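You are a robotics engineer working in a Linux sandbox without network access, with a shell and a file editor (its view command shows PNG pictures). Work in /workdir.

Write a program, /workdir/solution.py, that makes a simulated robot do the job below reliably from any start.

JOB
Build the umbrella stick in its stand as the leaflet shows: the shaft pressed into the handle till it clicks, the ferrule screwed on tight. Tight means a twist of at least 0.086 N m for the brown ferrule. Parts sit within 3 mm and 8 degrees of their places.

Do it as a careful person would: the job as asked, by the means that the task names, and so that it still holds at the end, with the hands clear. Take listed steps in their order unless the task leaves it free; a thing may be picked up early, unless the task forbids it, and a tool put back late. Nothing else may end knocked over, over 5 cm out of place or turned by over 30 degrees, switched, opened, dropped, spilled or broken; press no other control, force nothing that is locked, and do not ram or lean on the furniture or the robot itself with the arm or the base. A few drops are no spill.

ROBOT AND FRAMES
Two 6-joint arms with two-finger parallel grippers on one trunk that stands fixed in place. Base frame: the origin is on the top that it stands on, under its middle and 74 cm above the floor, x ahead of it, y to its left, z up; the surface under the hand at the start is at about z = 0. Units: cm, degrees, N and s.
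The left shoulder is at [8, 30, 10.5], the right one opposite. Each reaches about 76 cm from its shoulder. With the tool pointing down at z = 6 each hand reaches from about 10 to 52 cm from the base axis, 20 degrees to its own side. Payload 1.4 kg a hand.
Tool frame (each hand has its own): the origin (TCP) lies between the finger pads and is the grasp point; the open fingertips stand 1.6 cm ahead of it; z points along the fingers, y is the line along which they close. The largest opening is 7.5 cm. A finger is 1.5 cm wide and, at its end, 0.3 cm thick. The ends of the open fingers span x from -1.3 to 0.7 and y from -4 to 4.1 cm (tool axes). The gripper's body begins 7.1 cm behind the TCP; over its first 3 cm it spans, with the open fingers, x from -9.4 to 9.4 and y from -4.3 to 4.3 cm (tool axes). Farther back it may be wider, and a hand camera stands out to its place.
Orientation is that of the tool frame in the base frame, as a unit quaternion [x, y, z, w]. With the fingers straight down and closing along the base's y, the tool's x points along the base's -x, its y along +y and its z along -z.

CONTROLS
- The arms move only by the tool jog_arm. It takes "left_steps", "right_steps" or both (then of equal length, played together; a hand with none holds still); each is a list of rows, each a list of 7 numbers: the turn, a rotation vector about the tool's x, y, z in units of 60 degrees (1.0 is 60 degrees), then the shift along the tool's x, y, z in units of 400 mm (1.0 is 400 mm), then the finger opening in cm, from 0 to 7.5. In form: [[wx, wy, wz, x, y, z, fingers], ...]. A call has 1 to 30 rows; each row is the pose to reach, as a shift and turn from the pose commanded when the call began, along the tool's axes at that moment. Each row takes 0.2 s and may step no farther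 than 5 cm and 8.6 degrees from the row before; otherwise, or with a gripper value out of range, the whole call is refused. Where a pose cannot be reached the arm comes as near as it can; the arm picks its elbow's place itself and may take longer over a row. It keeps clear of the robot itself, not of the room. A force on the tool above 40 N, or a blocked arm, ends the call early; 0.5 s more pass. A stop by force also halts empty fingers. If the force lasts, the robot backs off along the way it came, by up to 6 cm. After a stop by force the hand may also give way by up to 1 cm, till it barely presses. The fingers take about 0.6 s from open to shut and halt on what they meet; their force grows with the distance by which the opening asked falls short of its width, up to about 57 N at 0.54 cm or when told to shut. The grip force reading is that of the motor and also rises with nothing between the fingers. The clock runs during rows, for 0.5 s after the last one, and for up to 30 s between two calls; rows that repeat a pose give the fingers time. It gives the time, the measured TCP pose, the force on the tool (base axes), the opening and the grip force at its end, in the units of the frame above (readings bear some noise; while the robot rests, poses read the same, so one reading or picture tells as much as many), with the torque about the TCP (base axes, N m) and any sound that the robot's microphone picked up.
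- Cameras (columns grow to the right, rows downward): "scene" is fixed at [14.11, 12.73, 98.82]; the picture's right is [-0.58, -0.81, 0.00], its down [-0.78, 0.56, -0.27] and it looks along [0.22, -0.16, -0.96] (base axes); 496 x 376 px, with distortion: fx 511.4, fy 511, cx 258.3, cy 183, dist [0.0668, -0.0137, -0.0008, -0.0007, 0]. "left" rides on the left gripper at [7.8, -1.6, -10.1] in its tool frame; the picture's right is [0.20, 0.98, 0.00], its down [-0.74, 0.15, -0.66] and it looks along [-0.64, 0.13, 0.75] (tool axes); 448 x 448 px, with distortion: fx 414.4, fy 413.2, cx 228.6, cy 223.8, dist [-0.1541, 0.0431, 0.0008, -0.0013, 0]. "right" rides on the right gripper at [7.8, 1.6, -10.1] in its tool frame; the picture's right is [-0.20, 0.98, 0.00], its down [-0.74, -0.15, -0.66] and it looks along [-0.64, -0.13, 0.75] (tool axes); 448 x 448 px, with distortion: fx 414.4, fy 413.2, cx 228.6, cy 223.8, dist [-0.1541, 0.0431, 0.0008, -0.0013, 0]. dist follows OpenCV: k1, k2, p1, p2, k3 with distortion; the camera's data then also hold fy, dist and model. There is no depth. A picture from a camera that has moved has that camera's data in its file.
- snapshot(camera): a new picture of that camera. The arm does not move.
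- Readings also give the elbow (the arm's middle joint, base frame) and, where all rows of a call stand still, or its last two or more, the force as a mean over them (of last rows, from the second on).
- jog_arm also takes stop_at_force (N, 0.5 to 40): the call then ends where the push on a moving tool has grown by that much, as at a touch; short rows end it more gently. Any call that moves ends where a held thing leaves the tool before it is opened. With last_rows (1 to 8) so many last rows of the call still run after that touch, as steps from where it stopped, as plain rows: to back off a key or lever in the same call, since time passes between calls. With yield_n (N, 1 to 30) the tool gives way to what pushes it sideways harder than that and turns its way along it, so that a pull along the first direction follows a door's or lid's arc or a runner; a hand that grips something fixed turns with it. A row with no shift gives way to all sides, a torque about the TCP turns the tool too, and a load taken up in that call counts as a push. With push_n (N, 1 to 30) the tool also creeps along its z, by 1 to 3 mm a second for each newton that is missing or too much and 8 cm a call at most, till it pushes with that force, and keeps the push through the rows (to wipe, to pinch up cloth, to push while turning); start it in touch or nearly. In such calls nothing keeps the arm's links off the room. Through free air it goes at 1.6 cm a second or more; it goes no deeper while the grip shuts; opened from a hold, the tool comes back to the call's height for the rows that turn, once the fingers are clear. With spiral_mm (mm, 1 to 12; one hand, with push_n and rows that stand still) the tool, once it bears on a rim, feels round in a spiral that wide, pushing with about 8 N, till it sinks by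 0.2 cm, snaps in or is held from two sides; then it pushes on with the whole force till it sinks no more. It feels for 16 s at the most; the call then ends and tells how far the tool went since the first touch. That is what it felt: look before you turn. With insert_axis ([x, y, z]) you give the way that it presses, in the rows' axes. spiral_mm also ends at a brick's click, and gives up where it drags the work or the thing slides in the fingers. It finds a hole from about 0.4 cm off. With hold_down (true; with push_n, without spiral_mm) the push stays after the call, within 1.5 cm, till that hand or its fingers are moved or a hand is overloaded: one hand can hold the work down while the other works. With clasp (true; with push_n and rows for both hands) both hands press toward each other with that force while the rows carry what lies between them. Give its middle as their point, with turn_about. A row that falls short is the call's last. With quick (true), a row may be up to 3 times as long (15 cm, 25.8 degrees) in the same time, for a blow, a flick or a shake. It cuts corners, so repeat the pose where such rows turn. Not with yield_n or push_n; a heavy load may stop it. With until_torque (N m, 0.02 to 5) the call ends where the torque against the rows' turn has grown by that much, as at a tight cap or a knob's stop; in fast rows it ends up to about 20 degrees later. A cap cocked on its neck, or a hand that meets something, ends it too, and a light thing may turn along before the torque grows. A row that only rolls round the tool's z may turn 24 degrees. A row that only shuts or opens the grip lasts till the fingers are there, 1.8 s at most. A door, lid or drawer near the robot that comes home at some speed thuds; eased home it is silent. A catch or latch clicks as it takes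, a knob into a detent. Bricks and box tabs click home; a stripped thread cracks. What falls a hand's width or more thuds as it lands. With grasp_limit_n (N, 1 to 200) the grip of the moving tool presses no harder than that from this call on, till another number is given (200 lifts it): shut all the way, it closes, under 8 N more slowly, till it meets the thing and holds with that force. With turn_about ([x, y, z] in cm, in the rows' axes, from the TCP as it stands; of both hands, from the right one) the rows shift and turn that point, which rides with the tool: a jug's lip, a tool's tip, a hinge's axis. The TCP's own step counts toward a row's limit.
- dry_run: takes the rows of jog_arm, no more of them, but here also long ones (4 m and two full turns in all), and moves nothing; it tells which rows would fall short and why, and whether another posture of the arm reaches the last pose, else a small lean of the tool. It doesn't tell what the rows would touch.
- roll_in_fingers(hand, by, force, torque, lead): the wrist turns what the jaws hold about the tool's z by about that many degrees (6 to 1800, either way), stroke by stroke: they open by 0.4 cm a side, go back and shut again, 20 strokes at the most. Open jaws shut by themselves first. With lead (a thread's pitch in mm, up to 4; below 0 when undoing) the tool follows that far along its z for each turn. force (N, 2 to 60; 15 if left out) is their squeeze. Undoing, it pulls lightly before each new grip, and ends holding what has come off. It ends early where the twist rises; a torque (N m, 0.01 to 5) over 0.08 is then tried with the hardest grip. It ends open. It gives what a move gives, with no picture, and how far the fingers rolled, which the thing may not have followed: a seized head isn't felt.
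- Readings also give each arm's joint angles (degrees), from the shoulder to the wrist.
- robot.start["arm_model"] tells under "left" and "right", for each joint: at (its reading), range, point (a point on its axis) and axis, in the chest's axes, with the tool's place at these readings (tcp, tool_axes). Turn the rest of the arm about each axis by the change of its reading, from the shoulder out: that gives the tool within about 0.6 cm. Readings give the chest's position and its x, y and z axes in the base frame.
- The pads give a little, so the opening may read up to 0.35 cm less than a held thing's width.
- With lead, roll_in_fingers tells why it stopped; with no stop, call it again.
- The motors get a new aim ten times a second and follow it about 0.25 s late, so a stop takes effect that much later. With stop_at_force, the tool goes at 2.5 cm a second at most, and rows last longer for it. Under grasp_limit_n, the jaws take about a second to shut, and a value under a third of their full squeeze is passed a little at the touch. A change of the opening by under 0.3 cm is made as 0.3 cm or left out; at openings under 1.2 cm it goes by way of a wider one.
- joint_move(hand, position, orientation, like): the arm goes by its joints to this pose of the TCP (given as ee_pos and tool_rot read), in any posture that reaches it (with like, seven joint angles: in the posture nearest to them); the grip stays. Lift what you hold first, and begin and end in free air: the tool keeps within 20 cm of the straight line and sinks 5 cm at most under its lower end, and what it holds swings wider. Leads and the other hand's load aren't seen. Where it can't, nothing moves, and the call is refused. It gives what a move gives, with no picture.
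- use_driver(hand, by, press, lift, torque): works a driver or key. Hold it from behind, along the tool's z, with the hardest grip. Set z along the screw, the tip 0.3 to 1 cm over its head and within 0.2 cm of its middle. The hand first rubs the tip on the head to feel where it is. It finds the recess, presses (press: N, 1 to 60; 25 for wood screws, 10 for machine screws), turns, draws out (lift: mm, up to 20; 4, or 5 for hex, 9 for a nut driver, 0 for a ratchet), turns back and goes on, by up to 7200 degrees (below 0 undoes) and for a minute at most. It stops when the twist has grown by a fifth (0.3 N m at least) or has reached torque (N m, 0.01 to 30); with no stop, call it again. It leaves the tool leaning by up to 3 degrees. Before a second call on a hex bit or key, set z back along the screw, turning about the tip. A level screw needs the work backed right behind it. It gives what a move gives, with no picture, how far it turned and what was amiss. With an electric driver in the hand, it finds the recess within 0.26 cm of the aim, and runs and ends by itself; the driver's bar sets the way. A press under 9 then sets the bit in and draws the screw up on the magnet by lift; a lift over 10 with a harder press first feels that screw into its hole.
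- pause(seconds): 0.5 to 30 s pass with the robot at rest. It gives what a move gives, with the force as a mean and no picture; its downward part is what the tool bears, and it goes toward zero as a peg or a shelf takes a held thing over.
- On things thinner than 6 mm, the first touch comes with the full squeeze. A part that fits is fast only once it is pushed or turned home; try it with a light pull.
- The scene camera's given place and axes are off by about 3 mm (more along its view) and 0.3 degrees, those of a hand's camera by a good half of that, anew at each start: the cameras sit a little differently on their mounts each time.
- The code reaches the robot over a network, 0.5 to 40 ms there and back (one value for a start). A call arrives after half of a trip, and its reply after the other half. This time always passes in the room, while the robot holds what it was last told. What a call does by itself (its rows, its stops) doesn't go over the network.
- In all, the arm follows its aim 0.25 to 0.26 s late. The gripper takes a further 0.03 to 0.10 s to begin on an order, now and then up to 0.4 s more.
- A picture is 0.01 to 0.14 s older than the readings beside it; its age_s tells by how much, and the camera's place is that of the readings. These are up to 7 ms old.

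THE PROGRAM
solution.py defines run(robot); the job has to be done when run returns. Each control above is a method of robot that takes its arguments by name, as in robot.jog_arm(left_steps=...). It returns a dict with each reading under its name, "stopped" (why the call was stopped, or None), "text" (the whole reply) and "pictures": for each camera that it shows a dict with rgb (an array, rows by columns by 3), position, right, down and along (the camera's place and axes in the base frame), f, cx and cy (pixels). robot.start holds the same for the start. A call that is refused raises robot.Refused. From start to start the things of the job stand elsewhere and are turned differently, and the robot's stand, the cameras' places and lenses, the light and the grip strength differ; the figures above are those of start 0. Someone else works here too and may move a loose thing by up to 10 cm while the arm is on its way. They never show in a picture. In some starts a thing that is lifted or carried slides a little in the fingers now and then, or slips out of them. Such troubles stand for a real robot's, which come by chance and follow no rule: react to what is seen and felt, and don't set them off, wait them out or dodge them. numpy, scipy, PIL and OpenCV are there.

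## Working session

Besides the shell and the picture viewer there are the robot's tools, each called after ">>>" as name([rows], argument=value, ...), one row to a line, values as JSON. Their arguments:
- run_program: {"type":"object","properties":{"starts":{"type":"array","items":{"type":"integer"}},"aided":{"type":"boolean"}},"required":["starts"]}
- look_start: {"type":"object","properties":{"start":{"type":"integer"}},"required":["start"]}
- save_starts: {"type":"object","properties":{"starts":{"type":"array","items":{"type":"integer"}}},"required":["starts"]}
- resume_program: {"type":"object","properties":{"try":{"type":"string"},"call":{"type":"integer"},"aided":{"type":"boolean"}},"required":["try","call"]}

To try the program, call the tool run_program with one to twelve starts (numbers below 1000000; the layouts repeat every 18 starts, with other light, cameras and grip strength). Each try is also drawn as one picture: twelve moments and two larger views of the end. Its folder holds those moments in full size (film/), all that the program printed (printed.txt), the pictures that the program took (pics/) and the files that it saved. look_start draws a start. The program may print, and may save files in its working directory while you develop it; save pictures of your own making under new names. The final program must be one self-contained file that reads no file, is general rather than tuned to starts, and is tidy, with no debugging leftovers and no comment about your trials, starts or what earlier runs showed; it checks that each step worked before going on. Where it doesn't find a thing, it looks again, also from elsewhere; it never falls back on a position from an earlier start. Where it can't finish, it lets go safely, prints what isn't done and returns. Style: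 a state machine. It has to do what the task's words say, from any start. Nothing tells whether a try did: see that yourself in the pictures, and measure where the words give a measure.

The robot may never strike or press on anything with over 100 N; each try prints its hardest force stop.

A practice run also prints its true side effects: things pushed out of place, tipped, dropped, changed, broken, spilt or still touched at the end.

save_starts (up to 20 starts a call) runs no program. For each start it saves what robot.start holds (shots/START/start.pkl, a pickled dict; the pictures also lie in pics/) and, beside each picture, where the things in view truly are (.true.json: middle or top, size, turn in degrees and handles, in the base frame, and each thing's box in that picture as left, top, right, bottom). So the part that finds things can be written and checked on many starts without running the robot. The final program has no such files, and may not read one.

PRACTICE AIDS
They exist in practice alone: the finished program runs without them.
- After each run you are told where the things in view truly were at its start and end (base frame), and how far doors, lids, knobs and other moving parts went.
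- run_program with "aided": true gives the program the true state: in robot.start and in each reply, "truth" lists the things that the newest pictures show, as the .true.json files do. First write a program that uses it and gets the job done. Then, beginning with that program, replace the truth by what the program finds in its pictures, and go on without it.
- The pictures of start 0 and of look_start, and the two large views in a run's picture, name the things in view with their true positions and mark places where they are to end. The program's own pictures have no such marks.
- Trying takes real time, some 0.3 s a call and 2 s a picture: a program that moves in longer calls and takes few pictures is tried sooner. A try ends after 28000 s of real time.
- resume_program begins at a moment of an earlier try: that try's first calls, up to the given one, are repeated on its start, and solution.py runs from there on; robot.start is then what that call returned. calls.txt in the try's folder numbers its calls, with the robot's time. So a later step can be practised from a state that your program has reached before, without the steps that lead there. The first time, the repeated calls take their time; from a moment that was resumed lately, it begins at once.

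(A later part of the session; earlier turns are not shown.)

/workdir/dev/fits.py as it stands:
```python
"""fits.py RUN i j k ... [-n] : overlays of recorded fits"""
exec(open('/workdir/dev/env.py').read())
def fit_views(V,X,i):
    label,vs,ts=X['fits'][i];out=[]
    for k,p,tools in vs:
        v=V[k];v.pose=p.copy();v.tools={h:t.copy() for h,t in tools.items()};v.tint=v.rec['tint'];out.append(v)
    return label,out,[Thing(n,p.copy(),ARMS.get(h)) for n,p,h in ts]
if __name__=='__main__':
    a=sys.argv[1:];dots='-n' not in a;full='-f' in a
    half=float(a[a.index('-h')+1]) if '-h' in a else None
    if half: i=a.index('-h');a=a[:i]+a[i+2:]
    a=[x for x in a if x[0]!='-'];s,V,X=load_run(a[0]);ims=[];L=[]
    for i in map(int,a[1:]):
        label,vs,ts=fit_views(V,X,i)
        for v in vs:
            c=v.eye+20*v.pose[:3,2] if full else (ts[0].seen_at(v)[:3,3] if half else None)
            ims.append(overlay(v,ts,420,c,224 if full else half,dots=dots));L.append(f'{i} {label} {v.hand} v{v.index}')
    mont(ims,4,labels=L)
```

```bash
cd /workdir; for s in 2 6 3 9; do echo "--- $s"; sed -n '/== PICK shaft/,/== NEXT shaft/p' runs/014_start$s/log.txt | grep -v "settle\|==" | cut -c1-260; done
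```

```text
--- 2
[97 197s] grasp right True lean 57 world 57 az 60 room 2.88 open 2.5 [34.42 20.32  0.9 ]
[100 207s] glance 6 0.55 [-0.24  0.16  0.12] [-1.54  0.96  1.05] [([33.9, 20.9, 9.7], 0, -96.0)]
[102 210s] glance 7 0.54 [-0.03  0.01  0.09] [0.01 0.09 0.22] [([33.9, 20.9, 9.7], 0, -96.0)]
[106 216s] gripped 0.67 54.8
[108 219s] lifted 8 0.67 0.59 [0. 0. 0.] [0. 0. 0.] [([34.0, 20.8, 13.8], 1, -98.0)]
[113 229s] measure 9 held [ 0.03 -0.08  0.32] [ 0.2 -2.4 -0.1] target [0.17 0.02 0.04] [-0.31 -0.06] [0.8 0.8 0.8 0.5] rel [-0.08  0.09  5.81] tilt 1.3 [([34.8, 4.4, 15.3], 2, -111.0)]
[123 237s] measure 10 held [ 0.13 -0.    0.08] [ 0.3 -0.9 -0. ] target [-0.1   0.03  0.05] [-0.81 -0.56] [0.8 0.9 0.7 0.5] rel [ 0.13 -0.01  5.81] tilt 0.3 [([35.1, 4.4, 15.5], 0, -111.0)]
[126 238s] measure 11 held [-0.15 -0.   -0.09] [ 0.2 -0.1  0.1] target [-0.01  0.04  0.01] [-0.74 -0.68] [0.8 0.8 0.8 0.5] rel [0.07 0.   6.09] tilt 0.2 [([35.1, 4.4, 15.6], 0, -111.0)]
[127 240s] sank 1.29 of 1.3 dq [ 0.02  1.73  0.06 -0.06  0.05 -0.  ] [-1.4 -1.1  0.7]
[129 240s] measure 12 held [-0.12 -0.01 -0.03] [-0.   0.8  0. ] target [ 0.04  0.07 -0.03] [-0.76 -1.89] [0.8 0.8 0.7 0.5] rel [ 0.   -0.06  4.95] tilt 3.4 [([35.1, 4.5, 14.3], 2, -111.0)]
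[132 246s] measure 13 held [-0.05 -0.    0.03] [-0.1  0.1  0. ] target [ 0.04 -0.01  0.02] [-0.82 -0.82] [0.9 0.9 0.6 0.4] rel [-0.04 -0.01  3.33] tilt 0.9 [([34.9, 4.2, 12.7], 2, -111.0)]
[133 247s] press pose [ 49.98   2.66 116.69   3.74  89.58   3.11] 2.546932431205228
[134 249s] press pose [49.9  11.68 91.65 34.78 89.41  2.77] 2.4783716005941168
[135 255s] press pose [49.91 22.99 71.96 55.19 89.39  2.54] 3.1367811618196315
[136 259s] press pose [49.96 39.91 44.04 79.27 89.43  2.33] 2.8703095157485103
[143 268s] regripped 0.66 [([35.1, 4.5, 12.7], 0, -113.0)]
[143 268s] per newton [ 0.01  0.31  0.19  0.15  0.01 -0.  ]
[145 270s] 6 dq [ 0.    0.04  0.15 -0.05  0.    0.  ] moved [-0.01 -0.01 -0.04] [0.6 1.3 4.2] [([35.1, 4.5, 12.7], 0, -113.0)]
[147 271s] 9 dq [ 0.08  0.13  0.17 -0.03 -0.01  0.02] moved [-0.03  0.01 -0.09] [-4.1 -3.5  3.4] [([35.1, 4.5, 12.7], 0, -113.0)]
[149 272s] 12 dq [ 0.02  0.18  0.22 -0.04 -0.03  0.02] moved [-0.04  0.01 -0.14] [-0.4 -0.7  9.3] [([35.1, 4.5, 12.7], 0, -113.0)]
[150 273s] REPLY None ['heard: snap']
[151 273s] 15 dq [ 0.14  0.25  0.47 -0.23  0.01  0.  ] moved [-0.07  0.04 -0.31] [ 0.9  0.4 13.8] [([35.1, 4.5, 12.5], 0, -113.0)]
[153 274s] 18 dq [ 0.09  0.26  0.53 -0.22 -0.   -0.01] moved [-0.08  0.02 -0.34] [-2.2 -3.3 14.4] [([35.1, 4.5, 12.5], 0, -113.0)]
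[155 275s] 21 dq [ 0.1   0.3   0.55 -0.22 -0.02 -0.03] moved [-0.08  0.02 -0.38] [ 1.1  1.3 19.6] [([35.1, 4.5, 12.5], 0, -113.0)]
[157 276s] 24 dq [ 0.11  0.44  0.46 -0.03 -0.02 -0.09] moved [-0.09 -0.   -0.49] [-2.1 -2.1 19.7] [([35.1, 4.5, 12.5], 0, -113.0)]
[159 278s] 27 dq [ 0.15  0.51  0.85 -0.04 -0.02 -0.08] moved [-0.15 -0.06 -0.68] [-2.5 -2.6 22.4] [([35.1, 4.5, 12.5], 0, -113.0)]
[161 279s] 30 dq [ 0.16  0.53  0.93 -0.07 -0.01 -0.11] moved [-0.17 -0.07 -0.73] [ 0.   0.8 26.2] [([35.1, 4.5, 12.5], 0, -113.0)]
[169 295s] check 63 [([35.0, 4.5, 12.6], 0, -112.0)]
--- 6
[103 207s] grasp right True lean 57 world 57 az 48 room 3.87 open 2.5 [44.27 19.45  0.9 ]
[106 217s] glance 6 0.53 [-0.1   0.11 -0.03] [-0.76  0.94 -0.67] [([44.3, 18.5, 9.7], 0, -94.0)]
[108 220s] glance 7 0.51 [ 0.05 -0.1   0.19] [-0.19 -0.17 -2.55] [([44.3, 18.5, 9.7], 0, -94.0)]
[115 229s] gripped 0.68 53.4
[117 232s] lifted 8 0.68 0.57 [0. 0. 0.] [0. 0. 0.] [([44.4, 18.6, 13.3], 1, -94.0)]
[122 243s] measure 9 held [-0.11 -0.01  0.16] [-0.2 -2.1 -0. ] target [-0.06 -0.03  0.02] [-0.44 -0.03] [0.8 0.8 0.8 0.5] rel [0.16 0.08 6.13] tilt 1.1 [([35.0, -0.5, 15.6], 1, -93.0)]
[126 246s] measure 10 held [-0.04 -0.02  0.09] [-0.  -0.1 -0.2] target [0.1  0.07 0.04] [-0.21 -0.14] [0.8 0.8 0.8 0.5] rel [-0.    0.06  6.01] tilt 1.1 [([34.9, -0.4, 15.5], 1, -93.0)]
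[127 248s] sank 1.57 of 1.3 dq [ 0.07  2.21 -0.06  0.08  0.11  0.  ] [-1.4 -1.1  0.9]
[129 248s] measure 11 held [-0.15 -0.03  0.14] [ 0.2 -0.8 -0. ] target [ 0.09  0.02 -0.03] [-1.74 -0.49] [0.8 0.8 0.7 0.5] rel [0.07 0.03 4.51] tilt 1.8 [([35.0, -0.3, 14.0], 2, -93.0)]
[132 251s] measure 12 held [-0.08 -0.01  0.04] [ 0.2 -0.2  0.1] target [ 0.02  0.05 -0.01] [-0.47 -1.07] [0.8 0.8 0.6 0.5] rel [0.09 0.04 3.38] tilt 1.4 [([34.9, -0.5, 12.8], 1, -93.0)]
[133 253s] press pose [ 43.79  -2.17 122.28   7.72  88.5   -0.18] 2.1287462841301332
[134 255s] press pose [43.78  6.79 98.2  37.87 88.49 -0.21] 2.361435299191662
[135 260s] press pose [43.78 17.54 80.37 57.   88.48 -0.22] 3.1924831912632827
[136 264s] press pose [43.79 31.99 58.14 77.83 88.49 -0.24] 2.735309276222508
[141 271s] regripped 0.65 [([35.1, -0.4, 12.7], 1, -93.0)]
[141 271s] per newton [ 0.    0.29  0.19  0.14 -0.    0.  ]
[143 272s] 6 dq [ 0.06  0.13 -0.    0.06 -0.03  0.02] moved [-0.    0.01 -0.02] [-0.3 -0.7  4.2] [([35.1, -0.4, 12.7], 1, -93.0)]
[145 274s] 9 dq [ 0.06  0.17 -0.01  0.12  0.04  0.02] moved [-0.    0.01 -0.05] [-0.9 -1.2  6.6] [([35.1, -0.4, 12.7], 1, -93.0)]
[147 275s] 12 dq [0.04 0.23 0.03 0.17 0.07 0.01] moved [-0.02 -0.01 -0.11] [-0.9 -1.3  9. ] [([35.1, -0.4, 12.6], 1, -93.0)]
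[149 276s] 15 dq [0.08 0.25 0.12 0.17 0.17 0.02] moved [-0.03 -0.04 -0.16] [-1.8 -2.1 13.3] [([35.1, -0.4, 12.6], 1, -93.0)]
[150 277s] REPLY None ['heard: snap']
[151 277s] 18 dq [-0.06  0.32  0.22 -0.02  0.16 -0.01] moved [-0.03 -0.03 -0.26] [-1.7 -0.5 16.5] [([35.1, -0.3, 12.5], 1, -93.0)]
[153 278s] 21 dq [-0.04  0.33  0.3  -0.02  0.25  0.  ] moved [-0.03 -0.07 -0.3 ] [ 0.4  0.5 18.7] [([35.1, -0.3, 12.5], 1, -93.0)]
[155 280s] 24 dq [-0.01  0.36  0.43  0.06  0.28 -0.  ] moved [-0.05 -0.1  -0.39] [-0.5 -0.4 20.4] [([35.1, -0.3, 12.5], 1, -93.0)]
[157 281s] 27 dq [0.01 0.75 0.23 0.39 0.27 0.01] moved [-0.09 -0.15 -0.61] [-2.3 -1.5 23.9] [([35.2, -0.3, 12.5], 1, -93.0)]
[159 282s] 30 dq [0.12 1.33 0.13 0.59 0.35 0.  ] moved [-0.09 -0.17 -0.98] [-0.4 -0.9 25.4] [([35.2, -0.3, 12.5], 1, -93.0)]
[167 297s] check 63 [([35.0, -0.5, 12.6], 0, -92.0)]
--- 3
[112 234s] grasp right True lean 57 world 57 az 48 room 2.94 open 2.5 [37.32 13.34  0.9 ]
[115 245s] glance 6 0.47 [ 0.01 -0.01  0.12] [-1.68  1.7  -0.89] [([36.3, 15.3, 9.7], 0, -91.0)]
[117 248s] glance 7 0.41 [ 0.01 -0.03  0.09] [-0.03 -0.2  -1.25] [([36.3, 15.3, 9.7], 0, -91.0)]
[124 257s] gripped 0.67 52.9
[126 260s] lifted 8 0.67 0.45 [0. 0. 0.] [0. 0. 0.] [([36.4, 15.2, 13.9], 1, -90.0)]
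[131 271s] measure 9 held [ 0.19  0.06 -0.22] [-0.8 -0.8  0.1] target [ 0.19  0.13 -0.08] [-0.62 -0.3 ] [0.7 0.9 0.4 0.4] rel [-0.6  -0.28  6.07] tilt 1.1 [([30.0, -0.3, 15.5], 2, -86.0)]
[137 276s] measure 10 held [-0.14 -0.01  0.02] [-0.5  0.7 -0.1] target [-0.06  0.13  0.02] [-0.98 -0.34] [0.7 0.9 0.4 0.4] rel [ 0.13 -0.02  5.93] tilt 1.4 [([30.5, -0.1, 15.3], 2, -86.0)]
[146 283s] measure 11 held [-0.1  -0.08  0.7 ] [ 0.1 -3.  -0.5] target [ 0.03 -0.25  0.03] [-1.15 -0.11] [0.7 0.9 0.7 0.4] rel [0.42 0.73 5.67] tilt 2.4 [([30.2, 0.0, 15.4], 3, -86.0)]
[149 285s] measure 12 held [-0.08 -0.01 -0.02] [ 0.1 -0.1  0.1] target [ 0.03  0.   -0.01] [-1.3 -0.1] [0.7 0.9 0.7 0.4] rel [0.05 0.04 5.96] tilt 0.3 [([30.0, -0.3, 15.6], 1, -86.0)]
[150 287s] sank 1.36 of 1.3 dq [ 0.12  2.21  0.08 -0.09 -0.11  0.08] [0.  0.  0.3]
[152 287s] measure 13 held [-0.28 -0.02  0.05] [ 0.1 -0.1  0.3] target [ 0.14  0.12 -0.04] [-0.94 -0.52] [0.8 0.8 0.6 0.4] rel [-0.07 -0.04  4.83] tilt 2.4 [([30.1, -0.2, 14.2], 2, -86.0)]
[155 292s] measure 14 held [-0.04 -0.02 -0.01] [ 0.2  0.2 -0. ] target [-0.13  0.03 -0.  ] [-0.69 -0.28] [0.8 0.8 0.6 0.4] rel [-0.05 -0.06  3.32] tilt 0.2 [([29.9, -0.5, 12.7], 0, -86.0)]
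[156 293s] press pose [ 50.7  -13.54 130.72   5.02  87.25  -1.06] 2.788452861710094
[157 295s] press pose [ 50.6   -3.85 107.92  33.15  87.08  -1.46] 2.645501030081695
[158 300s] press pose [50.64  6.53 92.6  50.13 87.1  -1.71] 3.2371513776035234
[159 304s] press pose [50.72 19.16 75.69 67.46 87.18 -1.93] 3.076495379207807
[169 315s] regripped 0.67 [([30.2, -0.4, 12.7], 2, -80.0)]
[169 315s] per newton [ 0.01  0.25  0.19  0.14 -0.    0.  ]
[171 316s] 6 dq [ 0.07  0.11  0.11 -0.02  0.   -0.01] moved [ 0.    0.   -0.08] [ 0.  -0.6  2.2] [([30.2, -0.4, 12.7], 2, -80.0)]
[173 317s] 9 dq [ 0.    0.11  0.24 -0.08 -0.1  -0.1 ] moved [-0.03  0.01 -0.14] [0.7 0.4 8.6] [([30.2, -0.4, 12.7], 2, -80.0)]
[175 319s] 12 dq [ 0.05  0.13  0.33 -0.09 -0.1  -0.08] moved [-0.04 -0.01 -0.19] [ 0.3  0.6 10.2] [([30.2, -0.4, 12.6], 2, -80.0)]
[177 320s] 15 dq [ 0.03  0.19  0.35 -0.12 -0.1  -0.09] moved [-0.04 -0.   -0.23] [ 0.2  0.2 12.7] [([30.2, -0.4, 12.6], 2, -80.0)]
[179 321s] 18 dq [ 0.04  0.22  0.41 -0.12 -0.19 -0.09] moved [-0.07 -0.   -0.28] [ 0.3  0.5 15. ] [([30.2, -0.4, 12.6], 2, -80.0)]
[180 322s] REPLY None ['heard: snap']
[181 322s] 21 dq [ 0.12  0.22  0.66 -0.37 -0.13 -0.09] moved [-0.06  0.01 -0.39] [-0.1  0.7 17.5] [([30.3, -0.3, 12.5], 2, -80.0)]
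[183 324s] 24 dq [ 0.16  0.39  0.53 -0.17 -0.13 -0.11] moved [-0.06 -0.   -0.48] [-1.  -1.  19.6] [([30.3, -0.3, 12.5], 2, -80.0)]
[185 325s] 27 dq [ 0.07  0.72  0.3   0.19 -0.18 -0.1 ] moved [-0.09 -0.03 -0.59] [-0.1 -0.9 21.5] [([30.3, -0.3, 12.5], 2, -80.0)]
[187 326s] 30 dq [ 0.1   1.1   0.54  0.23 -0.19 -0.11] moved [-0.11 -0.07 -0.9 ] [-0.8  0.1 23.8] [([30.3, -0.3, 12.5], 2, -80.0)]
[195 340s] check 71 [([30.0, -0.5, 12.6], 0, -79.0)]
--- 9
[106 216s] grasp right True lean 57 world 57 az 60 room 3.38 open 2.5 [42.88 19.49  0.9 ]
[109 226s] glance 6 0.62 [ 0.02 -0.01  0.03] [-2.23  1.39 -3.03] [([42.2, 19.7, 9.7], 0, -92.0)]
[111 230s] glance 7 0.53 [-0.01 -0.    0.05] [ 0.18 -0.21 -1.03] [([42.2, 19.7, 9.7], 0, -92.0)]
[115 236s] gripped 0.67 58.6
[117 239s] lifted 8 0.67 0.66 [0. 0. 0.] [0. 0. 0.] [([42.0, 19.8, 13.5], 1, -93.0)]
[122 250s] measure 9 held [-0.26  0.02  0.36] [ 0.3 -2.6  0.3] target [ 0.09 -0.04  0.07] [-0.7   0.11] [0.8 0.8 0.6 0.4] rel [0.21 0.22 6.01] tilt 1.3 [([35.0, -0.4, 15.4], 1, -105.0)]
[126 252s] measure 10 held [ 0.03 -0.01  0.1 ] [ 0.5 -1.8 -0. ] target [ 0.07 -0.02 -0.04] [-0.95  0.06] [0.9 0.8 0.6 0.4] rel [0.06 0.07 6.01] tilt 1.9 [([34.9, -0.5, 15.5], 0, -105.0)]
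[135 260s] measure 11 held [ 0.05  0.02 -0.13] [0.1 0.4 0.3] target [-0.08 -0.01 -0.  ] [-1.23  0.06] [0.8 0.8 0.6 0.4] rel [ 0.08 -0.03  6.17] tilt 0.4 [([35.1, -0.3, 15.6], 1, -105.0)]
[138 262s] measure 12 held [-0.01  0.    0.01] [ 0.2 -0.5  0.1] target [-0.01  0.01  0.01] [-1.39  0.12] [0.8 0.8 0.5 0.4] rel [0.07 0.02 6.18] tilt 0.3 [([35.1, -0.3, 15.7], 1, -105.0)]
[139 263s] sank 1.48 of 1.3 dq [ 0.01  2.24 -0.1   0.11 -0.02 -0.01] [-1.  -0.2  0.4]
[141 263s] measure 13 held [-0.16 -0.04  0.21] [ 0.4 -0.5 -0. ] target [0.09 0.09 0.01] [-1.13 -0.69] [0.8 0.8 0.7 0.4] rel [0.05 0.03 4.68] tilt 2.0 [([35.2, -0.2, 14.1], 3, -105.0)]
[144 268s] measure 14 held [-0.08 -0.04  0.13] [ 0.3 -0.4 -0.2] target [-0.02  0.05 -0.03] [-0.38 -0.34] [0.8 0.8 0.6 0.4] rel [0.13 0.07 3.32] tilt 1.1 [([35.1, -0.4, 12.8], 2, -105.0)]
[145 269s] press pose [ 44.9   -3.59 123.38   6.03  90.63   2.39] 2.5430624851912045
[146 271s] press pose [44.8   5.34 99.46 36.06 90.44  1.98] 2.6541921736836303
[147 276s] press pose [44.82 16.   81.9  55.   90.43  1.72] 3.257903568400426
[148 280s] press pose [44.88 30.18 60.33 75.45 90.49  1.48] 2.6404840975596446
[153 287s] regripped 0.65 [([35.1, -0.3, 12.7], 2, -109.0)]
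[153 287s] per newton [ 0.01  0.29  0.19  0.13 -0.    0.  ]
[155 288s] 6 dq [ 0.01  0.05  0.12 -0.01  0.01 -0.08] moved [-0.01 -0.01 -0.03] [2.  2.9 7.8] [([35.1, -0.3, 12.7], 2, -109.0)]
[157 289s] 9 dq [ 0.01  0.06  0.21 -0.06  0.08 -0.11] moved [-0.02 -0.02 -0.08] [ 2.   3.4 11.9] [([35.1, -0.3, 12.6], 2, -109.0)]
[159 290s] 12 dq [ 0.09  0.1   0.2  -0.    0.11 -0.09] moved [-0.01 -0.03 -0.1 ] [-1.2 -1.3  9.3] [([35.1, -0.3, 12.6], 2, -109.0)]
[161 291s] 15 dq [ 0.04  0.17  0.19  0.02  0.14 -0.11] moved [ 0.   -0.03 -0.15] [-1.3 -0.7 12.2] [([35.1, -0.3, 12.6], 2, -109.0)]
[162 292s] REPLY None ['heard: snap']
[163 292s] 18 dq [ 0.11  0.34  0.23 -0.08  0.2  -0.08] moved [ 0.03 -0.04 -0.29] [ 1.   1.5 17.9] [([35.2, -0.3, 12.5], 2, -109.0)]
[165 293s] 21 dq [ 0.1   0.27  0.42 -0.14  0.21 -0.08] moved [ 0.   -0.07 -0.37] [-1.5 -0.9 18.2] [([35.1, -0.3, 12.5], 2, -109.0)]
[167 294s] 24 dq [ 0.11  0.4   0.32  0.02  0.19 -0.19] moved [ 0.   -0.07 -0.4 ] [-2.  -1.1 21.3] [([35.1, -0.3, 12.5], 2, -109.0)]
[169 296s] 27 dq [ 0.19  0.4   0.7   0.    0.3  -0.09] moved [-0.08 -0.14 -0.54] [-1.5 -1.8 23.8] [([35.2, -0.3, 12.5], 2, -109.0)]
[171 297s] 30 dq [ 0.2   1.22  0.37  0.36  0.29 -0.19] moved [-0.08 -0.15 -1.01] [-1.3 -1.1 25.1] [([35.2, -0.3, 12.5], 2, -109.0)]
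[179 312s] check 70 [([35.0, -0.5, 12.6], 0, -109.0)]
```

```bash
cd /workdir && for s in 9; do echo "--- $s"; sed -n '/== PICK cup/,$p' runs/014_start$s/log.txt | grep -v "settle 0\|==" | sed 's/  */ /g' | cut -c1-230; done; grep -h "spring\|sleeve" runs/014_start2/log.txt | head -12 | cut -c1-250
```

```text
--- 9
[179 312s] grasp left True lean 38 world 39 az -27 room 1.68 open 5.5 [48.28 1.59 0.06]
[182 320s] glance 15 0.86 [-0.1 -0.24 -0. ] [ 0.18 -0.02 -1.32] [([47.6, 1.8, 0.9], 0, -166.0)]
[184 323s] glance 16 0.81 [0.07 0.15 0.02] [0.12 0.52 0.48] [([47.6, 1.8, 0.9], 0, -166.0)]
[190 332s] gripped 3.75 7.4
[192 335s] lifted 17 3.75 0.5 [0. 0. 0.] [0. 0. 0.] [([47.5, 1.7, 5.0], 1, -167.0)]
[197 347s] measure 18 held [-0.05 -0.02 0.09] [-0. 0.4 0.2] target [0.13 0.04 0.35] [-0.59 -0.21] [0.7 0.6 0.8 0.9] rel [ 0.26 -0.03 17.55] tilt 1.4 [([35.2, -0.5, 22.3], 1, 176.0)]
[201 349s] measure 19 held [ 0.01 -0. -0.01] [-0. 0. -0.1] target [0.02 0.02 0.03] [-0.69 -0.25] [0.7 0.6 0.8 0.9] rel [-0.07 0.04 17.6 ] tilt 1.3 [([34.9, -0.5, 22.3], 1, 176.0)]
[202 351s] sank 1.01 of 1.0 dq [ 0.07 1.53 -0.11 0.12 0.03 -0.01] [-2.3 1.3 -1. ]
[204 351s] measure 20 held [ 0.02 0.01 -0.03] [-0.2 0.1 -0. ] target [0.01 0.01 0.04] [-0.73 -0.35] [0.7 0.7 0.8 0.9] rel [ 0.11 -0.11 16.56] tilt 2.7 [([35.1, -0.7, 21.3], 2, 176.0)]
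[207 357s] measure 21 held [ 0.02 -0. -0.02] [ 0.2 0.1 -0.1] target [-0. -0. -0.07] [-0.93 -0.02] [0.6 0.5 0.8 0.8] rel [ 0.05 -0.08 13.7 ] tilt 1.2 [([35.0, -0.6, 18.4], 0, 176.0)]
[208 359s] sank 1.43 of 1.2 dq [ 0.1 2.09 -0.06 0.05 0.12 0.01] [-2.8 2. -1.7]
[210 359s] measure 22 held [-0. -0. 0.01] [0. 0. 0.] target [ 0.07 -0.2 0.03] [-0.49 0.05] [0.7 0.7 0.8 0.8] rel [ 0.05 -0.04 12.24] tilt 2.9 [([35.2, -0.8, 17.0], 2, 176.0)]
[213 365s] measure 23 held [-0.02 -0.02 0.03] [ 0.3 -0.2 -0.4] target [ 0.2 -0.16 0.11] [-0.55 -0.43] [0.6 0.5 0.7 0. ] rel [-0.19 0.13 6.7 ] tilt 1.0 [([35.1, -0.7, 11.6], 0, 176.0)]
[217 369s] check 87 [([34.9, -0.5, 7.3], 0, 176.0)]
[217 369s] grasp left True lean 32 world 41 az -22 room 1.46 open 2.9 [33.08 27.87 -0.22]
[220 377s] glance 24 0.52 [ 0.01 -0.01 0.02] [ 0.79 -0.24 1.89] [([32.0, 28.1, 1.3], 0, 66.0)]
[222 380s] glance 25 0.36 [0.07 0.01 0.15] [ 0.56 0.08 -0.2 ] [([32.0, 28.1, 1.3], 0, 66.0)]
[229 389s] gripped 1.2 4.7
[231 393s] lifted 26 1.2 0.38 [0. 0. 0.] [0. 0. 0.] [([32.1, 28.1, 6.4], 2, 66.0)]
[236 407s] measure 27 held [-0.17 0.06 0.18] [-0.5 -0.2 0.3] target [ 0.19 -0.06 0.17] [-0.27 -0.06] [0.7 0.5 0.4 0.9] rel [ 0.27 -0.03 17.68] tilt 0.6 [([35.1, -0.4, 22.8], 9, 41.0)]
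[240 409s] measure 28 held [-0.06 0.02 0.1 ] [ 0. 0.6 -0. ] target [-0.08 0.08 0.18] [-0.18 -0.03] [0.7 0.6 0.1 0.9] rel [ 0.12 -0.07 17.5 ] tilt 1.5 [([34.8, -0.3, 22.8], 10, 41.0)]
[245 412s] measure 29 held [-0.14 0.01 0.17] [-0.4 -4.2 0.2] target [-0.17 0.02 0.19] [-0.38 -0.15] [0.7 0.6 0.1 0.9] rel [ 0.29 -0.12 17.52] tilt 3.2 [([34.7, -0.2, 23.1], 9, 41.0)]
[252 418s] measure 30 held [-0.08 0.05 0.23] [-0.2 2.5 0.1] target [-0.18 0.03 0.17] [-0.15 -0.05] [0.7 0.5 0.1 0.9] rel [ 0.18 -0.05 17.54] tilt 1.0 [([34.4, 0.1, 23.5], 11, 41.0)]
[259 422s] measure 31 held [ 0.12 -0.03 -0.24] [ 0.4 2.5 -0.3] target [ 0.06 0.04 -0.08] [-0.05 0.1 ] [0.8 0.5 0.1 0.9] rel [-0.38 0.12 18.06] tilt 3.6 [([34.0, 0.1, 23.8], 11, 41.0)]
[267 431s] settle 8 2.9
[268 433s] sank 0.93 of 1.0 dq [ 0.01 0.86 0.67 -0.01 0.08 0. ] [-1.3 0.1 0.5]
[270 433s] measure 32 held [ 0.11 -0.02 -0.16] [ 0.2 -0.2 -0.1] target [ 0.06 -0.18 -0.12] [0.03 0.08] [0.7 0.6 0.1 0.9] rel [-0.38 0.46 16.83] tilt 2.5 [([34.2, 0.2, 22.3], 10, 40.0)]
[273 439s] measure 33 held [-0.11 0.02 0.19] [ 0.2 0.6 -0.2] target [0.01 0.1 0.09] [0.85 0.27] [0.6 0.6 0.5 0.4] rel [ 0.02 -0.2 13.51] tilt 0.6 [([34.6, -0.2, 19.2], 8, 40.0)]
[274 441s] sank 0.81 of 1.2 dq [-0.15 1.31 -0.18 0.12 0.06 -0. ] [0.1 0.2 1.1]
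[276 441s] measure 34 held [ 0.03 -0.02 -0.03] [ 0.3 -0.8 -0.2] target [-0.07 0.12 -0.12] [ 1.14 -0.23] [0.7 0.5 0.5 0.4] rel [ 0.13 -0.3 12.83] tilt 0.3 [([34.7, -0.3, 18.4], 9, 40.0)]
[279 447s] measure 35 held [-0. 0.01 -0.03] [ 0.1 -0.2 -0.1] target [-0.06 0.14 0.05] [ 1.16 -0.49] [0.7 0.4 0. 0. ] rel [ 0.05 -0.05 6.39] tilt 0.5 [([34.4, 0.1, 12.0], 10, 40.0)]
[283 451s] check 110 [([34.1, 0.0, 8.5], 7, 36.0)]
[283 451s] grasp left True lean 38 world 37 az -15 room 3.88 open 4.0 [50.3 16.31 -0.12]
[286 459s] glance 36 0.56 [-0.06 -0.21 -0.04] [ 0.18 -0.58 -0.73] [([49.4, 16.3, 2.2], 0, 121.0)]
[288 461s] glance 37 0.66 [ 0.04 -0.02 0.07] [ 0.35 -0.62 -1.31] [([49.4, 16.3, 2.2], 0, 121.0)]
[292 467s] gripped 2.17 15.2
[294 471s] lifted 38 2.17 0.65 [0. 0. 0.] [0. 0. 0.] [([49.4, 16.3, 6.8], 0, 121.0)]
[299 482s] measure 39 held [ 0.01 -0. -0.12] [ 0.3 4.1 -0.1] target [ 0.11 -0.18 0.26] [0.12 0.25] [0.5 0.6 0.7 0.9] rel [-0.14 0.13 17.82] tilt 4.4 [([35.0, -0.4, 23.8], 1, 93.0)]
[307 490s] measure 40 held [-0. -0.01 -0. ] [ 0.4 0.8 -0.2] target [ 0.01 -0.09 0.09] [0.1 0.28] [0.6 0.6 0.6 0.9] rel [-0.12 0.13 17.67] tilt 2.3 [([35.0, -0.4, 23.7], 3, 92.0)]
[313 494s] measure 41 held [-0. -0.05 0. ] [ 1. -0.1 -0.7] target [-0.05 -0.01 0.02] [0.33 0.4 ] [0.6 0.6 0.7 0.8] rel [-0.12 0.04 17.83] tilt 1.5 [([35.0, -0.4, 23.9], 4, 92.0)]
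[314 496s] sank 0.93 of 1.0 dq [ 0.02 1.44 -0.16 0.12 0.07 0.02] [-1.6 1.2 0.2]
[316 496s] measure 42 held [-0.02 0.01 0.03] [-0.1 0.1 0.2] target [ 0.01 -0.13 -0.03] [0.82 0.64] [0.6 0.5 0.6 0.9] rel [-0.03 -0.09 16.92] tilt 2.2 [([35.2, -0.6, 23.0], 2, 92.0)]
[319 502s] measure 43 held [ 0.04 0.07 -0.04] [-1. 0.4 1.2] target [0.16 0.16 0. ] [0.34 0.26] [0.6 0.5 0.5 0.8] rel [ 0.03 0.07 13.93] tilt 1.1 [([35.1, -0.4, 20.0], 4, 92.0)]
[320 504s] sank 0.45 of 1.2 dq [-0.07 1.24 -0.45 -0.59 0.01 -0.01] [-2.9 2.4 1.5]
[322 504s] measure 44 held [ 0.05 -0.08 -0.06] [ 1.3 0.9 -0.8] target [ 0.24 -0.02 -0.07] [ 0.68 -0.63] [0.6 0.5 0.7 0.8] rel [-0.02 -0.06 13.56] tilt 1.3 [([35.5, -0.8, 19.5], 3, 92.0)]
[325 510s] measure 45 held [ 0.05 0.15 -0.25] [-2.3 -1.9 2. ] target [-0.51 -0.27 0.18] [2.76 0.89] [0.6 0.2 0.2 0.4] rel [ 1.75 -1.49 10.94] tilt 12.7 [([36.1, -1.4, 16.0], 8, 98.0)]
[329 514s] check 129 [([35.0, -0.5, 12.0], 1, 99.0)]
[329 514s] grasp left True lean 38 world 38 az -80 room 1.88 open 3.1 [14.59 -9.7 0.07]
[332 522s] glance 46 0.86 [ 0.04 0.04 -0.04] [-0.93 -0.08 -1.21] [([14.1, -9.8, 1.1], 0, 141.0)]
[334 525s] glance 47 0.86 [ 0.12 0.07 -0.06] [ 0.37 -0.05 -0.63] [([14.1, -9.8, 1.1], 0, 141.0)]
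[337 529s] gripped 1.3 16.3
[339 533s] lifted 48 1.3 0.73 [0. 0. 0.] [0. 0. 0.] [([14.1, -9.8, 6.0], 0, 141.0)]
[344 544s] measure 49 held [-0.26 -0.04 0.39] [-0.2 -0.8 0.1] target [ 0.15 -0.01 0.26] [-0.43 -0.17] [0.7 0.6 0.7 0.8] rel [ 0.22 -0.43 17.85] tilt 0.7 [([35.3, -0.9, 22.7], 1, 177.0)]
[348 547s] measure 50 held [ 0.05 0.03 -0.05] [-0.2 0.9 0.2] target [0.01 0.04 0.12] [-0.46 -0.16] [0.7 0.7 0.7 0.8] rel [-0.04 0.04 17.65] tilt 0.9 [([35.0, -0.5, 22.6], 1, 177.0)]
[349 548s] sank 0.81 of 1.0 dq [ 0.08 1.24 -0.13 0.12 0.09 0.02] [-1.3 0.2 0.2]
[351 548s] measure 51 held [ 0.05 -0.01 -0.05] [ 0.4 0.8 -0.3] target [-0.01 0.08 0.05] [-0.54 -0.24] [0.8 0.6 0.7 0.8] rel [ 0.11 -0.1 16.8 ] tilt 2.8 [([35.1, -0.6, 21.8], 2, 177.0)]
[354 555s] measure 52 held [-0.01 -0.01 0.01] [ 0.3 0. -0.2] target [-0.05 -0.03 0.01] [-0.67 -0.24] [0.6 0.5 0.8 0.7] rel [ 0.12 0.06 13.91] tilt 0.5 [([35.1, -0.4, 18.9], 0, 177.0)]
[355 557s] sank 0.49 of 1.2 dq [-0.12 1.04 -0.01 -0.88 0.01 -0.01] [-2. 1.8 1.2]
[357 557s] measure 53 held [-0.02 -0. 0.02] [ 0.3 -0.4 -0.2] target [-0.08 0.08 0.09] [-0.42 -0.67] [0.7 0.4 0.8 0.3] rel [ 0.51 -0.29 13.33] tilt 1.1 [([35.4, -0.8, 18.4], 0, 177.0)]
[360 560s] measure 54 held [ 0.02 0.01 -0.02] [-0.1 -0.4 0. ] target [ 0.15 0.09 -0.2 ] [-0.69 -0.99] [0.6 0.4 0.8 0.5] rel [-0.02 0. 11.53] tilt 1.1 [([35.0, -0.4, 16.4], 1, 177.0)]
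[364 564s] check 146 [([34.9, -0.5, 15.3], 1, 177.0)]
[364 564s] grasp right True lean 38 world 36 az 65 room 1.38 open 4.1 [21.53 6.01 -0.27]
[367 571s] glance 55 0.62 [-0.05 0.14 0.13] [ 0.73 -0.64 1.03] [([20.8, 5.9, 0.7], 0, 78.0)]
[369 574s] glance 56 0.63 [-0.02 0.07 0.1 ] [-0.17 -0.26 0.64] [([20.8, 5.9, 0.7], 0, 78.0)]
[376 583s] gripped 2.29 14.9
[378 586s] lifted 57 2.29 0.76 [0. 0. 0.] [0. 0. 0.] [([20.7, 5.9, 5.4], 0, 78.0)]
[383 597s] measure 58 held [ 0.1 0. -0.22] [ 0.3 -0.5 -0.3] target [-0.25 -0.21 -0.01] [0.77 0.84] [0.7 0.7 0.7 0.4] rel [-0.15 -0.24 18.32] tilt 1.5 [([34.8, -0.7, 22.3], 1, 56.0)]
[390 602s] measure 59 held [-0.01 0.01 0.01] [-0.2 0.1 0. ] target [-0.09 -0.04 0.04] [0.94 0.91] [0.7 0.7 0.6 0.4] rel [-0.07 -0.02 17.78] tilt 0.9 [([34.9, -0.5, 21.7], 0, 56.0)]
[391 604s] sank 0.94 of 1.0 dq [ 0.11 1.37 -0.07 0.06 0.09 0.01] [-1.1 -1.2 -1.5]
[393 604s] measure 60 held [ 0.06 0.03 -0.09] [-0.1 0.5 -0. ] target [-0.06 -0.12 -0.37] [1.21 1.5 ] [0.7 0.5 0.6 0.4] rel [-0. 0.03 17.25] tilt 0.4 [([35.1, -0.3, 20.8], 1, 56.0)]
[396 608s] measure 61 held [ 0.02 -0. -0.03] [ 0.1 0.3 -0. ] target [-0.31 0.27 -0.04] [2.91 0.54] [0.7 0.4 0.7 0.2] rel [ 0.11 0.04 14.46] tilt 2.2 [([35.2, -0.3, 18.0], 1, 56.0)]
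[400 613s] check 159 [([35.0, -0.5, 18.0], 0, 56.0)]
[400 613s] grasp left True lean 38 world 38 az -46 room 1.66 open 4.5 [ 39.34 -11.44 2. ]
[403 621s] glance 62 0.84 [ 0.15 0.24 -0.04] [0.86 1.17 0. ] [([38.8, -11.3, 2.1], 0, -80.0)]
[405 623s] glance 63 0.76 [-0.17 -0.18 -0.03] [-0.22 -0.51 0.52] [([38.8, -11.3, 2.1], 0, -80.0)]
[409 629s] gripped 2.71 7.5
[411 633s] lifted 64 2.71 0.67 [0. 0. 0.] [0. 0. 0.] [([38.8, -11.2, 6.4], 1, -80.0)]
[416 644s] measure 65 held [-0.14 -0.03 0.18] [ 0.2 -0.5 -0.1] target [-0.34 0.3 0.25] [ 0.91 -1.11] [0.8 0.4 0.9 0.4] rel [ 0.18 -0.14 17.73] tilt 1.7 [([35.2, -0.7, 21.6], 1, -80.0)]
[423 649s] measure 66 held [ 0. 0.01 -0. ] [ 0. -0.1 -0.1] target [-0.11 0.07 0.08] [ 1.34 -1.33] [0.7 0.4 0.9 0.4] rel [-0.07 0.09 17.76] tilt 1.5 [([35.0, -0.4, 21.6], 1, -80.0)]
[424 651s] sank 0.92 of 1.0 dq [ 0.04 1.34 -0.07 0.01 0.1 0.01] [-0.9 0.9 -0.4]
[426 651s] measure 67 held [ 0.07 -0.02 -0.1 ] [-0.1 0.2 0. ] target [-0.09 0.04 0.05] [ 1.83 -1.57] [0.7 0.4 0.9 0.3] rel [ 0.01 -0.02 16.84] tilt 0.5 [([35.1, -0.6, 20.8], 2, -80.0)]
[429 653s] measure 68 held [-0. 0. 0.] [ 0.1 0. -0. ] target [ 0.2 -0.02 0.08] [ 1.73 -2.21] [0.8 0.3 0.9 0.3] rel [ 0.15 -0.1 16.09] tilt 2.3 [([35.4, -0.9, 20.1], 1, -80.0)]
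[433 658s] check 172 [([35.0, -0.5, 18.8], 0, -83.0)]
[433 658s] grasp right True lean 38 world 38 az 61 room 1.48 open 5.4 [29.93 20.09 1.84]
[436 666s] glance 69 0.74 [-0.1 0.06 -0.01] [ 0.37 -0.75 1.99] [([29.1, 20.2, 2.1], 0, -92.0)]
[438 668s] glance 70 0.78 [0.02 0.01 0.04] [-0.34 0.47 1.76] [([29.1, 20.2, 2.1], 0, -92.0)]
[446 678s] gripped 3.66 10.1
[448 681s] lifted 71 3.66 0.69 [0. 0. 0.] [0. 0. 0.] [([29.1, 20.2, 6.2], 1, -92.0)]
[453 691s] measure 72 held [-0.08 -0.01 0.01] [-1.1 0.5 0.7] target [-0.22 -0.29 0.4 ] [0.62 0.98] [0.8 0.4 0.8 0.2] rel [ 0.19 0.09 17.67] tilt 1.5 [([35.1, -0.4, 21.5], 2, -113.0)]
[456 693s] measure 73 held [ 0.02 0. -0.04] [-0.1 0. 0. ] target [ 0.13 -0.25 0.02] [0.22 1.8 ] [0.7 0.3 0.8 0.2] rel [-0.09 -0.05 17.78] tilt 1.3 [([34.9, -0.5, 21.7], 1, -111.0)]
[457 695s] sank 0.97 of 1.0 dq [-0.01 1.48 -0.09 0.03 0.1 0.08] [-0.9 -1. 1.6]
[459 695s] measure 74 held [ 0.05 -0. -0.06] [-0.1 0.1 0. ] target [-0.11 0.05 0.04] [0.56 1.74] [0.7 0.4 0.8 0.2] rel [ 0.07 0.04 16.8 ] tilt 1.5 [([35.0, -0.3, 20.7], 2, -111.0)]
[462 698s] measure 75 held [-0.03 -0.01 0.04] [ 0.1 -0.4 -0.1] target [-0. 0.22 0.05] [1.08 1.07] [0.8 0.4 0.8 0.3] rel [ 0.22 0.1 16.1 ] tilt 1.6 [([35.4, -0.3, 20.1], 1, -111.0)]
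[466 702s] check 185 [([35.0, -0.5, 19.1], 0, -111.0)]
[466 702s] grasp left True lean 38 world 37 az -73 room 1.68 open 4.9 [ 27.64 -19.61 2.02]
[469 710s] glance 76 0.53 [-0.02 0.06 -0.09] [-0.42 0.01 0.74] [([27.1, -19.6, 2.3], 0, -80.0)]
[471 712s] glance 77 0.4 [ 0.04 0.02 -0.01] [-1.13 -0.44 1.8 ] [([27.1, -19.6, 2.3], 0, -80.0)]
[475 718s] gripped 3.11 12.0
[477 722s] lifted 78 3.11 0.45 [0. 0. 0.] [0. 0. 0.] [([27.1, -19.4, 6.4], 1, -80.0)]
[482 732s] measure 79 held [-0.24 -0.02 0.32] [-0.1 2.1 0. ] target [-0.17 0.25 0.14] [ 0.92 -1.17] [0.3 0.3 0.5 0.3] rel [ 0.24 -0.22 17.77] tilt 1.1 [([35.3, -0.7, 21.8], 2, -55.0)]
[490 740s] settle 8 1.5
[492 740s] measure 80 held [ 0.05 0.03 -0.03] [-0.7 0.9 0.4] target [-0.36 0.15 0.1 ] [ 2.12 -1.49] [0.3 0.2 0.5 0.4] rel [-0.02 0.06 17.73] tilt 1.6 [([35.0, -0.5, 21.9], 1, -56.0)]
[493 742s] sank 0.9 of 1.0 dq [-0.04 1.37 -0.1 0.11 0.12 0.07] [-0.9 1.2 0.2]
[495 742s] measure 81 held [ 0.02 -0.05 -0.08] [ 0.2 -1.2 -0.3] target [-0.43 -0.2 0.13] [ 3.9 -0.97] [0.4 0.2 0.8 0.4] rel [ 0.03 -0.07 16.78] tilt 2.7 [([35.2, -0.6, 20.9], 3, -56.0)]
[498 744s] measure 82 held [ 0.07 -0.04 -0.07] [-0.7 -0.7 0.4] target [-0.32 -0.23 0.08] [ 4.7 -0.6] [0.5 0.2 0.8 0.3] rel [ 0.02 -0.09 16. ] tilt 2.2 [([35.2, -0.7, 20.2], 4, -56.0)]
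[502 748s] check 198 [([35.0, -0.5, 19.6], 0, -55.0)]
[502 748s] grasp left True lean 38 world 38 az -69 room 1.28 open 3.3 [27.82 -0.95 0.12]
[505 758s] glance 83 0.52 [-0. 0.07 -0.1 ] [ 0.2 -0.29 -0.46] [([27.3, -0.9, 1.9], 0, 160.0)]
[507 760s] glance 84 0.44 [ 0.02 -0.01 0.04] [-1.81 -1.03 -0.75] [([27.3, -0.9, 1.9], 0, 160.0)]
[510 766s] gripped 1.53 15.9
[512 770s] lifted 85 1.53 0.38 [0. 0. 0.] [0. 0. 0.] [([27.2, -1.0, 6.7], 0, 161.0)]
[517 781s] measure 86 held [-0.04 -0.02 0.15] [ 0.1 3.1 -0.1] target [-0.07 0.06 0.28] [-0.23 0. ] [0.7 0.2 0.9 0.3] rel [ 0.15 -0.25 17.62] tilt 3.8 [([35.2, -0.8, 23.3], 3, -175.0)]
[525 789s] measure 87 held [-0.04 -0.01 0.05] [ 0.1 -0.4 -0.2] target [-0.49 0.24 0.05] [ 1.37 -1.34] [0.8 0.2 0.9 0.4] rel [-0.04 0.2 17.7 ] tilt 1.6 [([35.0, -0.3, 23.4], 0, -175.0)]
[531 793s] measure 88 held [-0. 0. -0.] [-0. 0.1 -0. ] target [-0.16 0.1 0.03] [ 1.97 -1.67] [0.8 0.3 0.9 0.4] rel [-0.11 0.03 17.76] tilt 1.5 [([34.9, -0.5, 23.5], 1, -176.0)]
[532 794s] sank 0.72 of 1.0 dq [-0.01 1.07 -0.08 0.07 0.03 -0.03] [-1.7 1.7 -0.6]
[534 794s] measure 89 held [-0.01 -0.02 0.01] [ 0.3 -0.2 -0.4] target [-0.01 0.05 -0.02] [ 2.18 -2.05] [0.8 0.2 0.9 0.3] rel [-0.01 -0.07 17.08] tilt 1.2 [([35.1, -0.7, 22.8], 2, -176.0)]
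[59 132s] hints sleeve [(0.73, array([ 50., -21.])), (0.43, array([46.,  7.])), (0.2, array([38., 25.])), (0.16, array([45., 15.])), (0.13, array([ 25., -32.]))]
[64 149s]   verify sleeve [ 49.86 -21.01   1.1 ] 2 0.62 [ 49.55 -20.98   1.27] [-0.01  0.    1.  ]
[64 149s]   verify sleeve [46.04  7.46  1.1 ] 2 0.63 [46.21  7.53  1.19] [-0.05  0.06  1.  ]
[64 149s] hints spring [(0.71, array([ 50., -21.])), (0.25, array([38., 25.])), (0.19, array([42., 14.])), (0.18, array([46., 13.])), (0.17, array([45., 15.])), (0.16, array([ 25., -33.]))]
[64 149s]   verify spring [ 49.78 -20.89   1.3 ] 2 0.53 [ 49.46 -21.05   1.39] [-0.12 -0.03  0.99]
[211 351s] == PICK spring
[225 373s] == THREAD spring
[282 437s] == CHECK spring
[284 437s] == NEXT spring
[335 507s] == PICK sleeve
[347 528s] == THREAD sleeve
[387 575s] == CHECK sleeve
```

```bash
cd /workdir && python3 dev/fits.py 014_start9 27 28 41 59 80 88 -h 60
```

```text
(no output)
```

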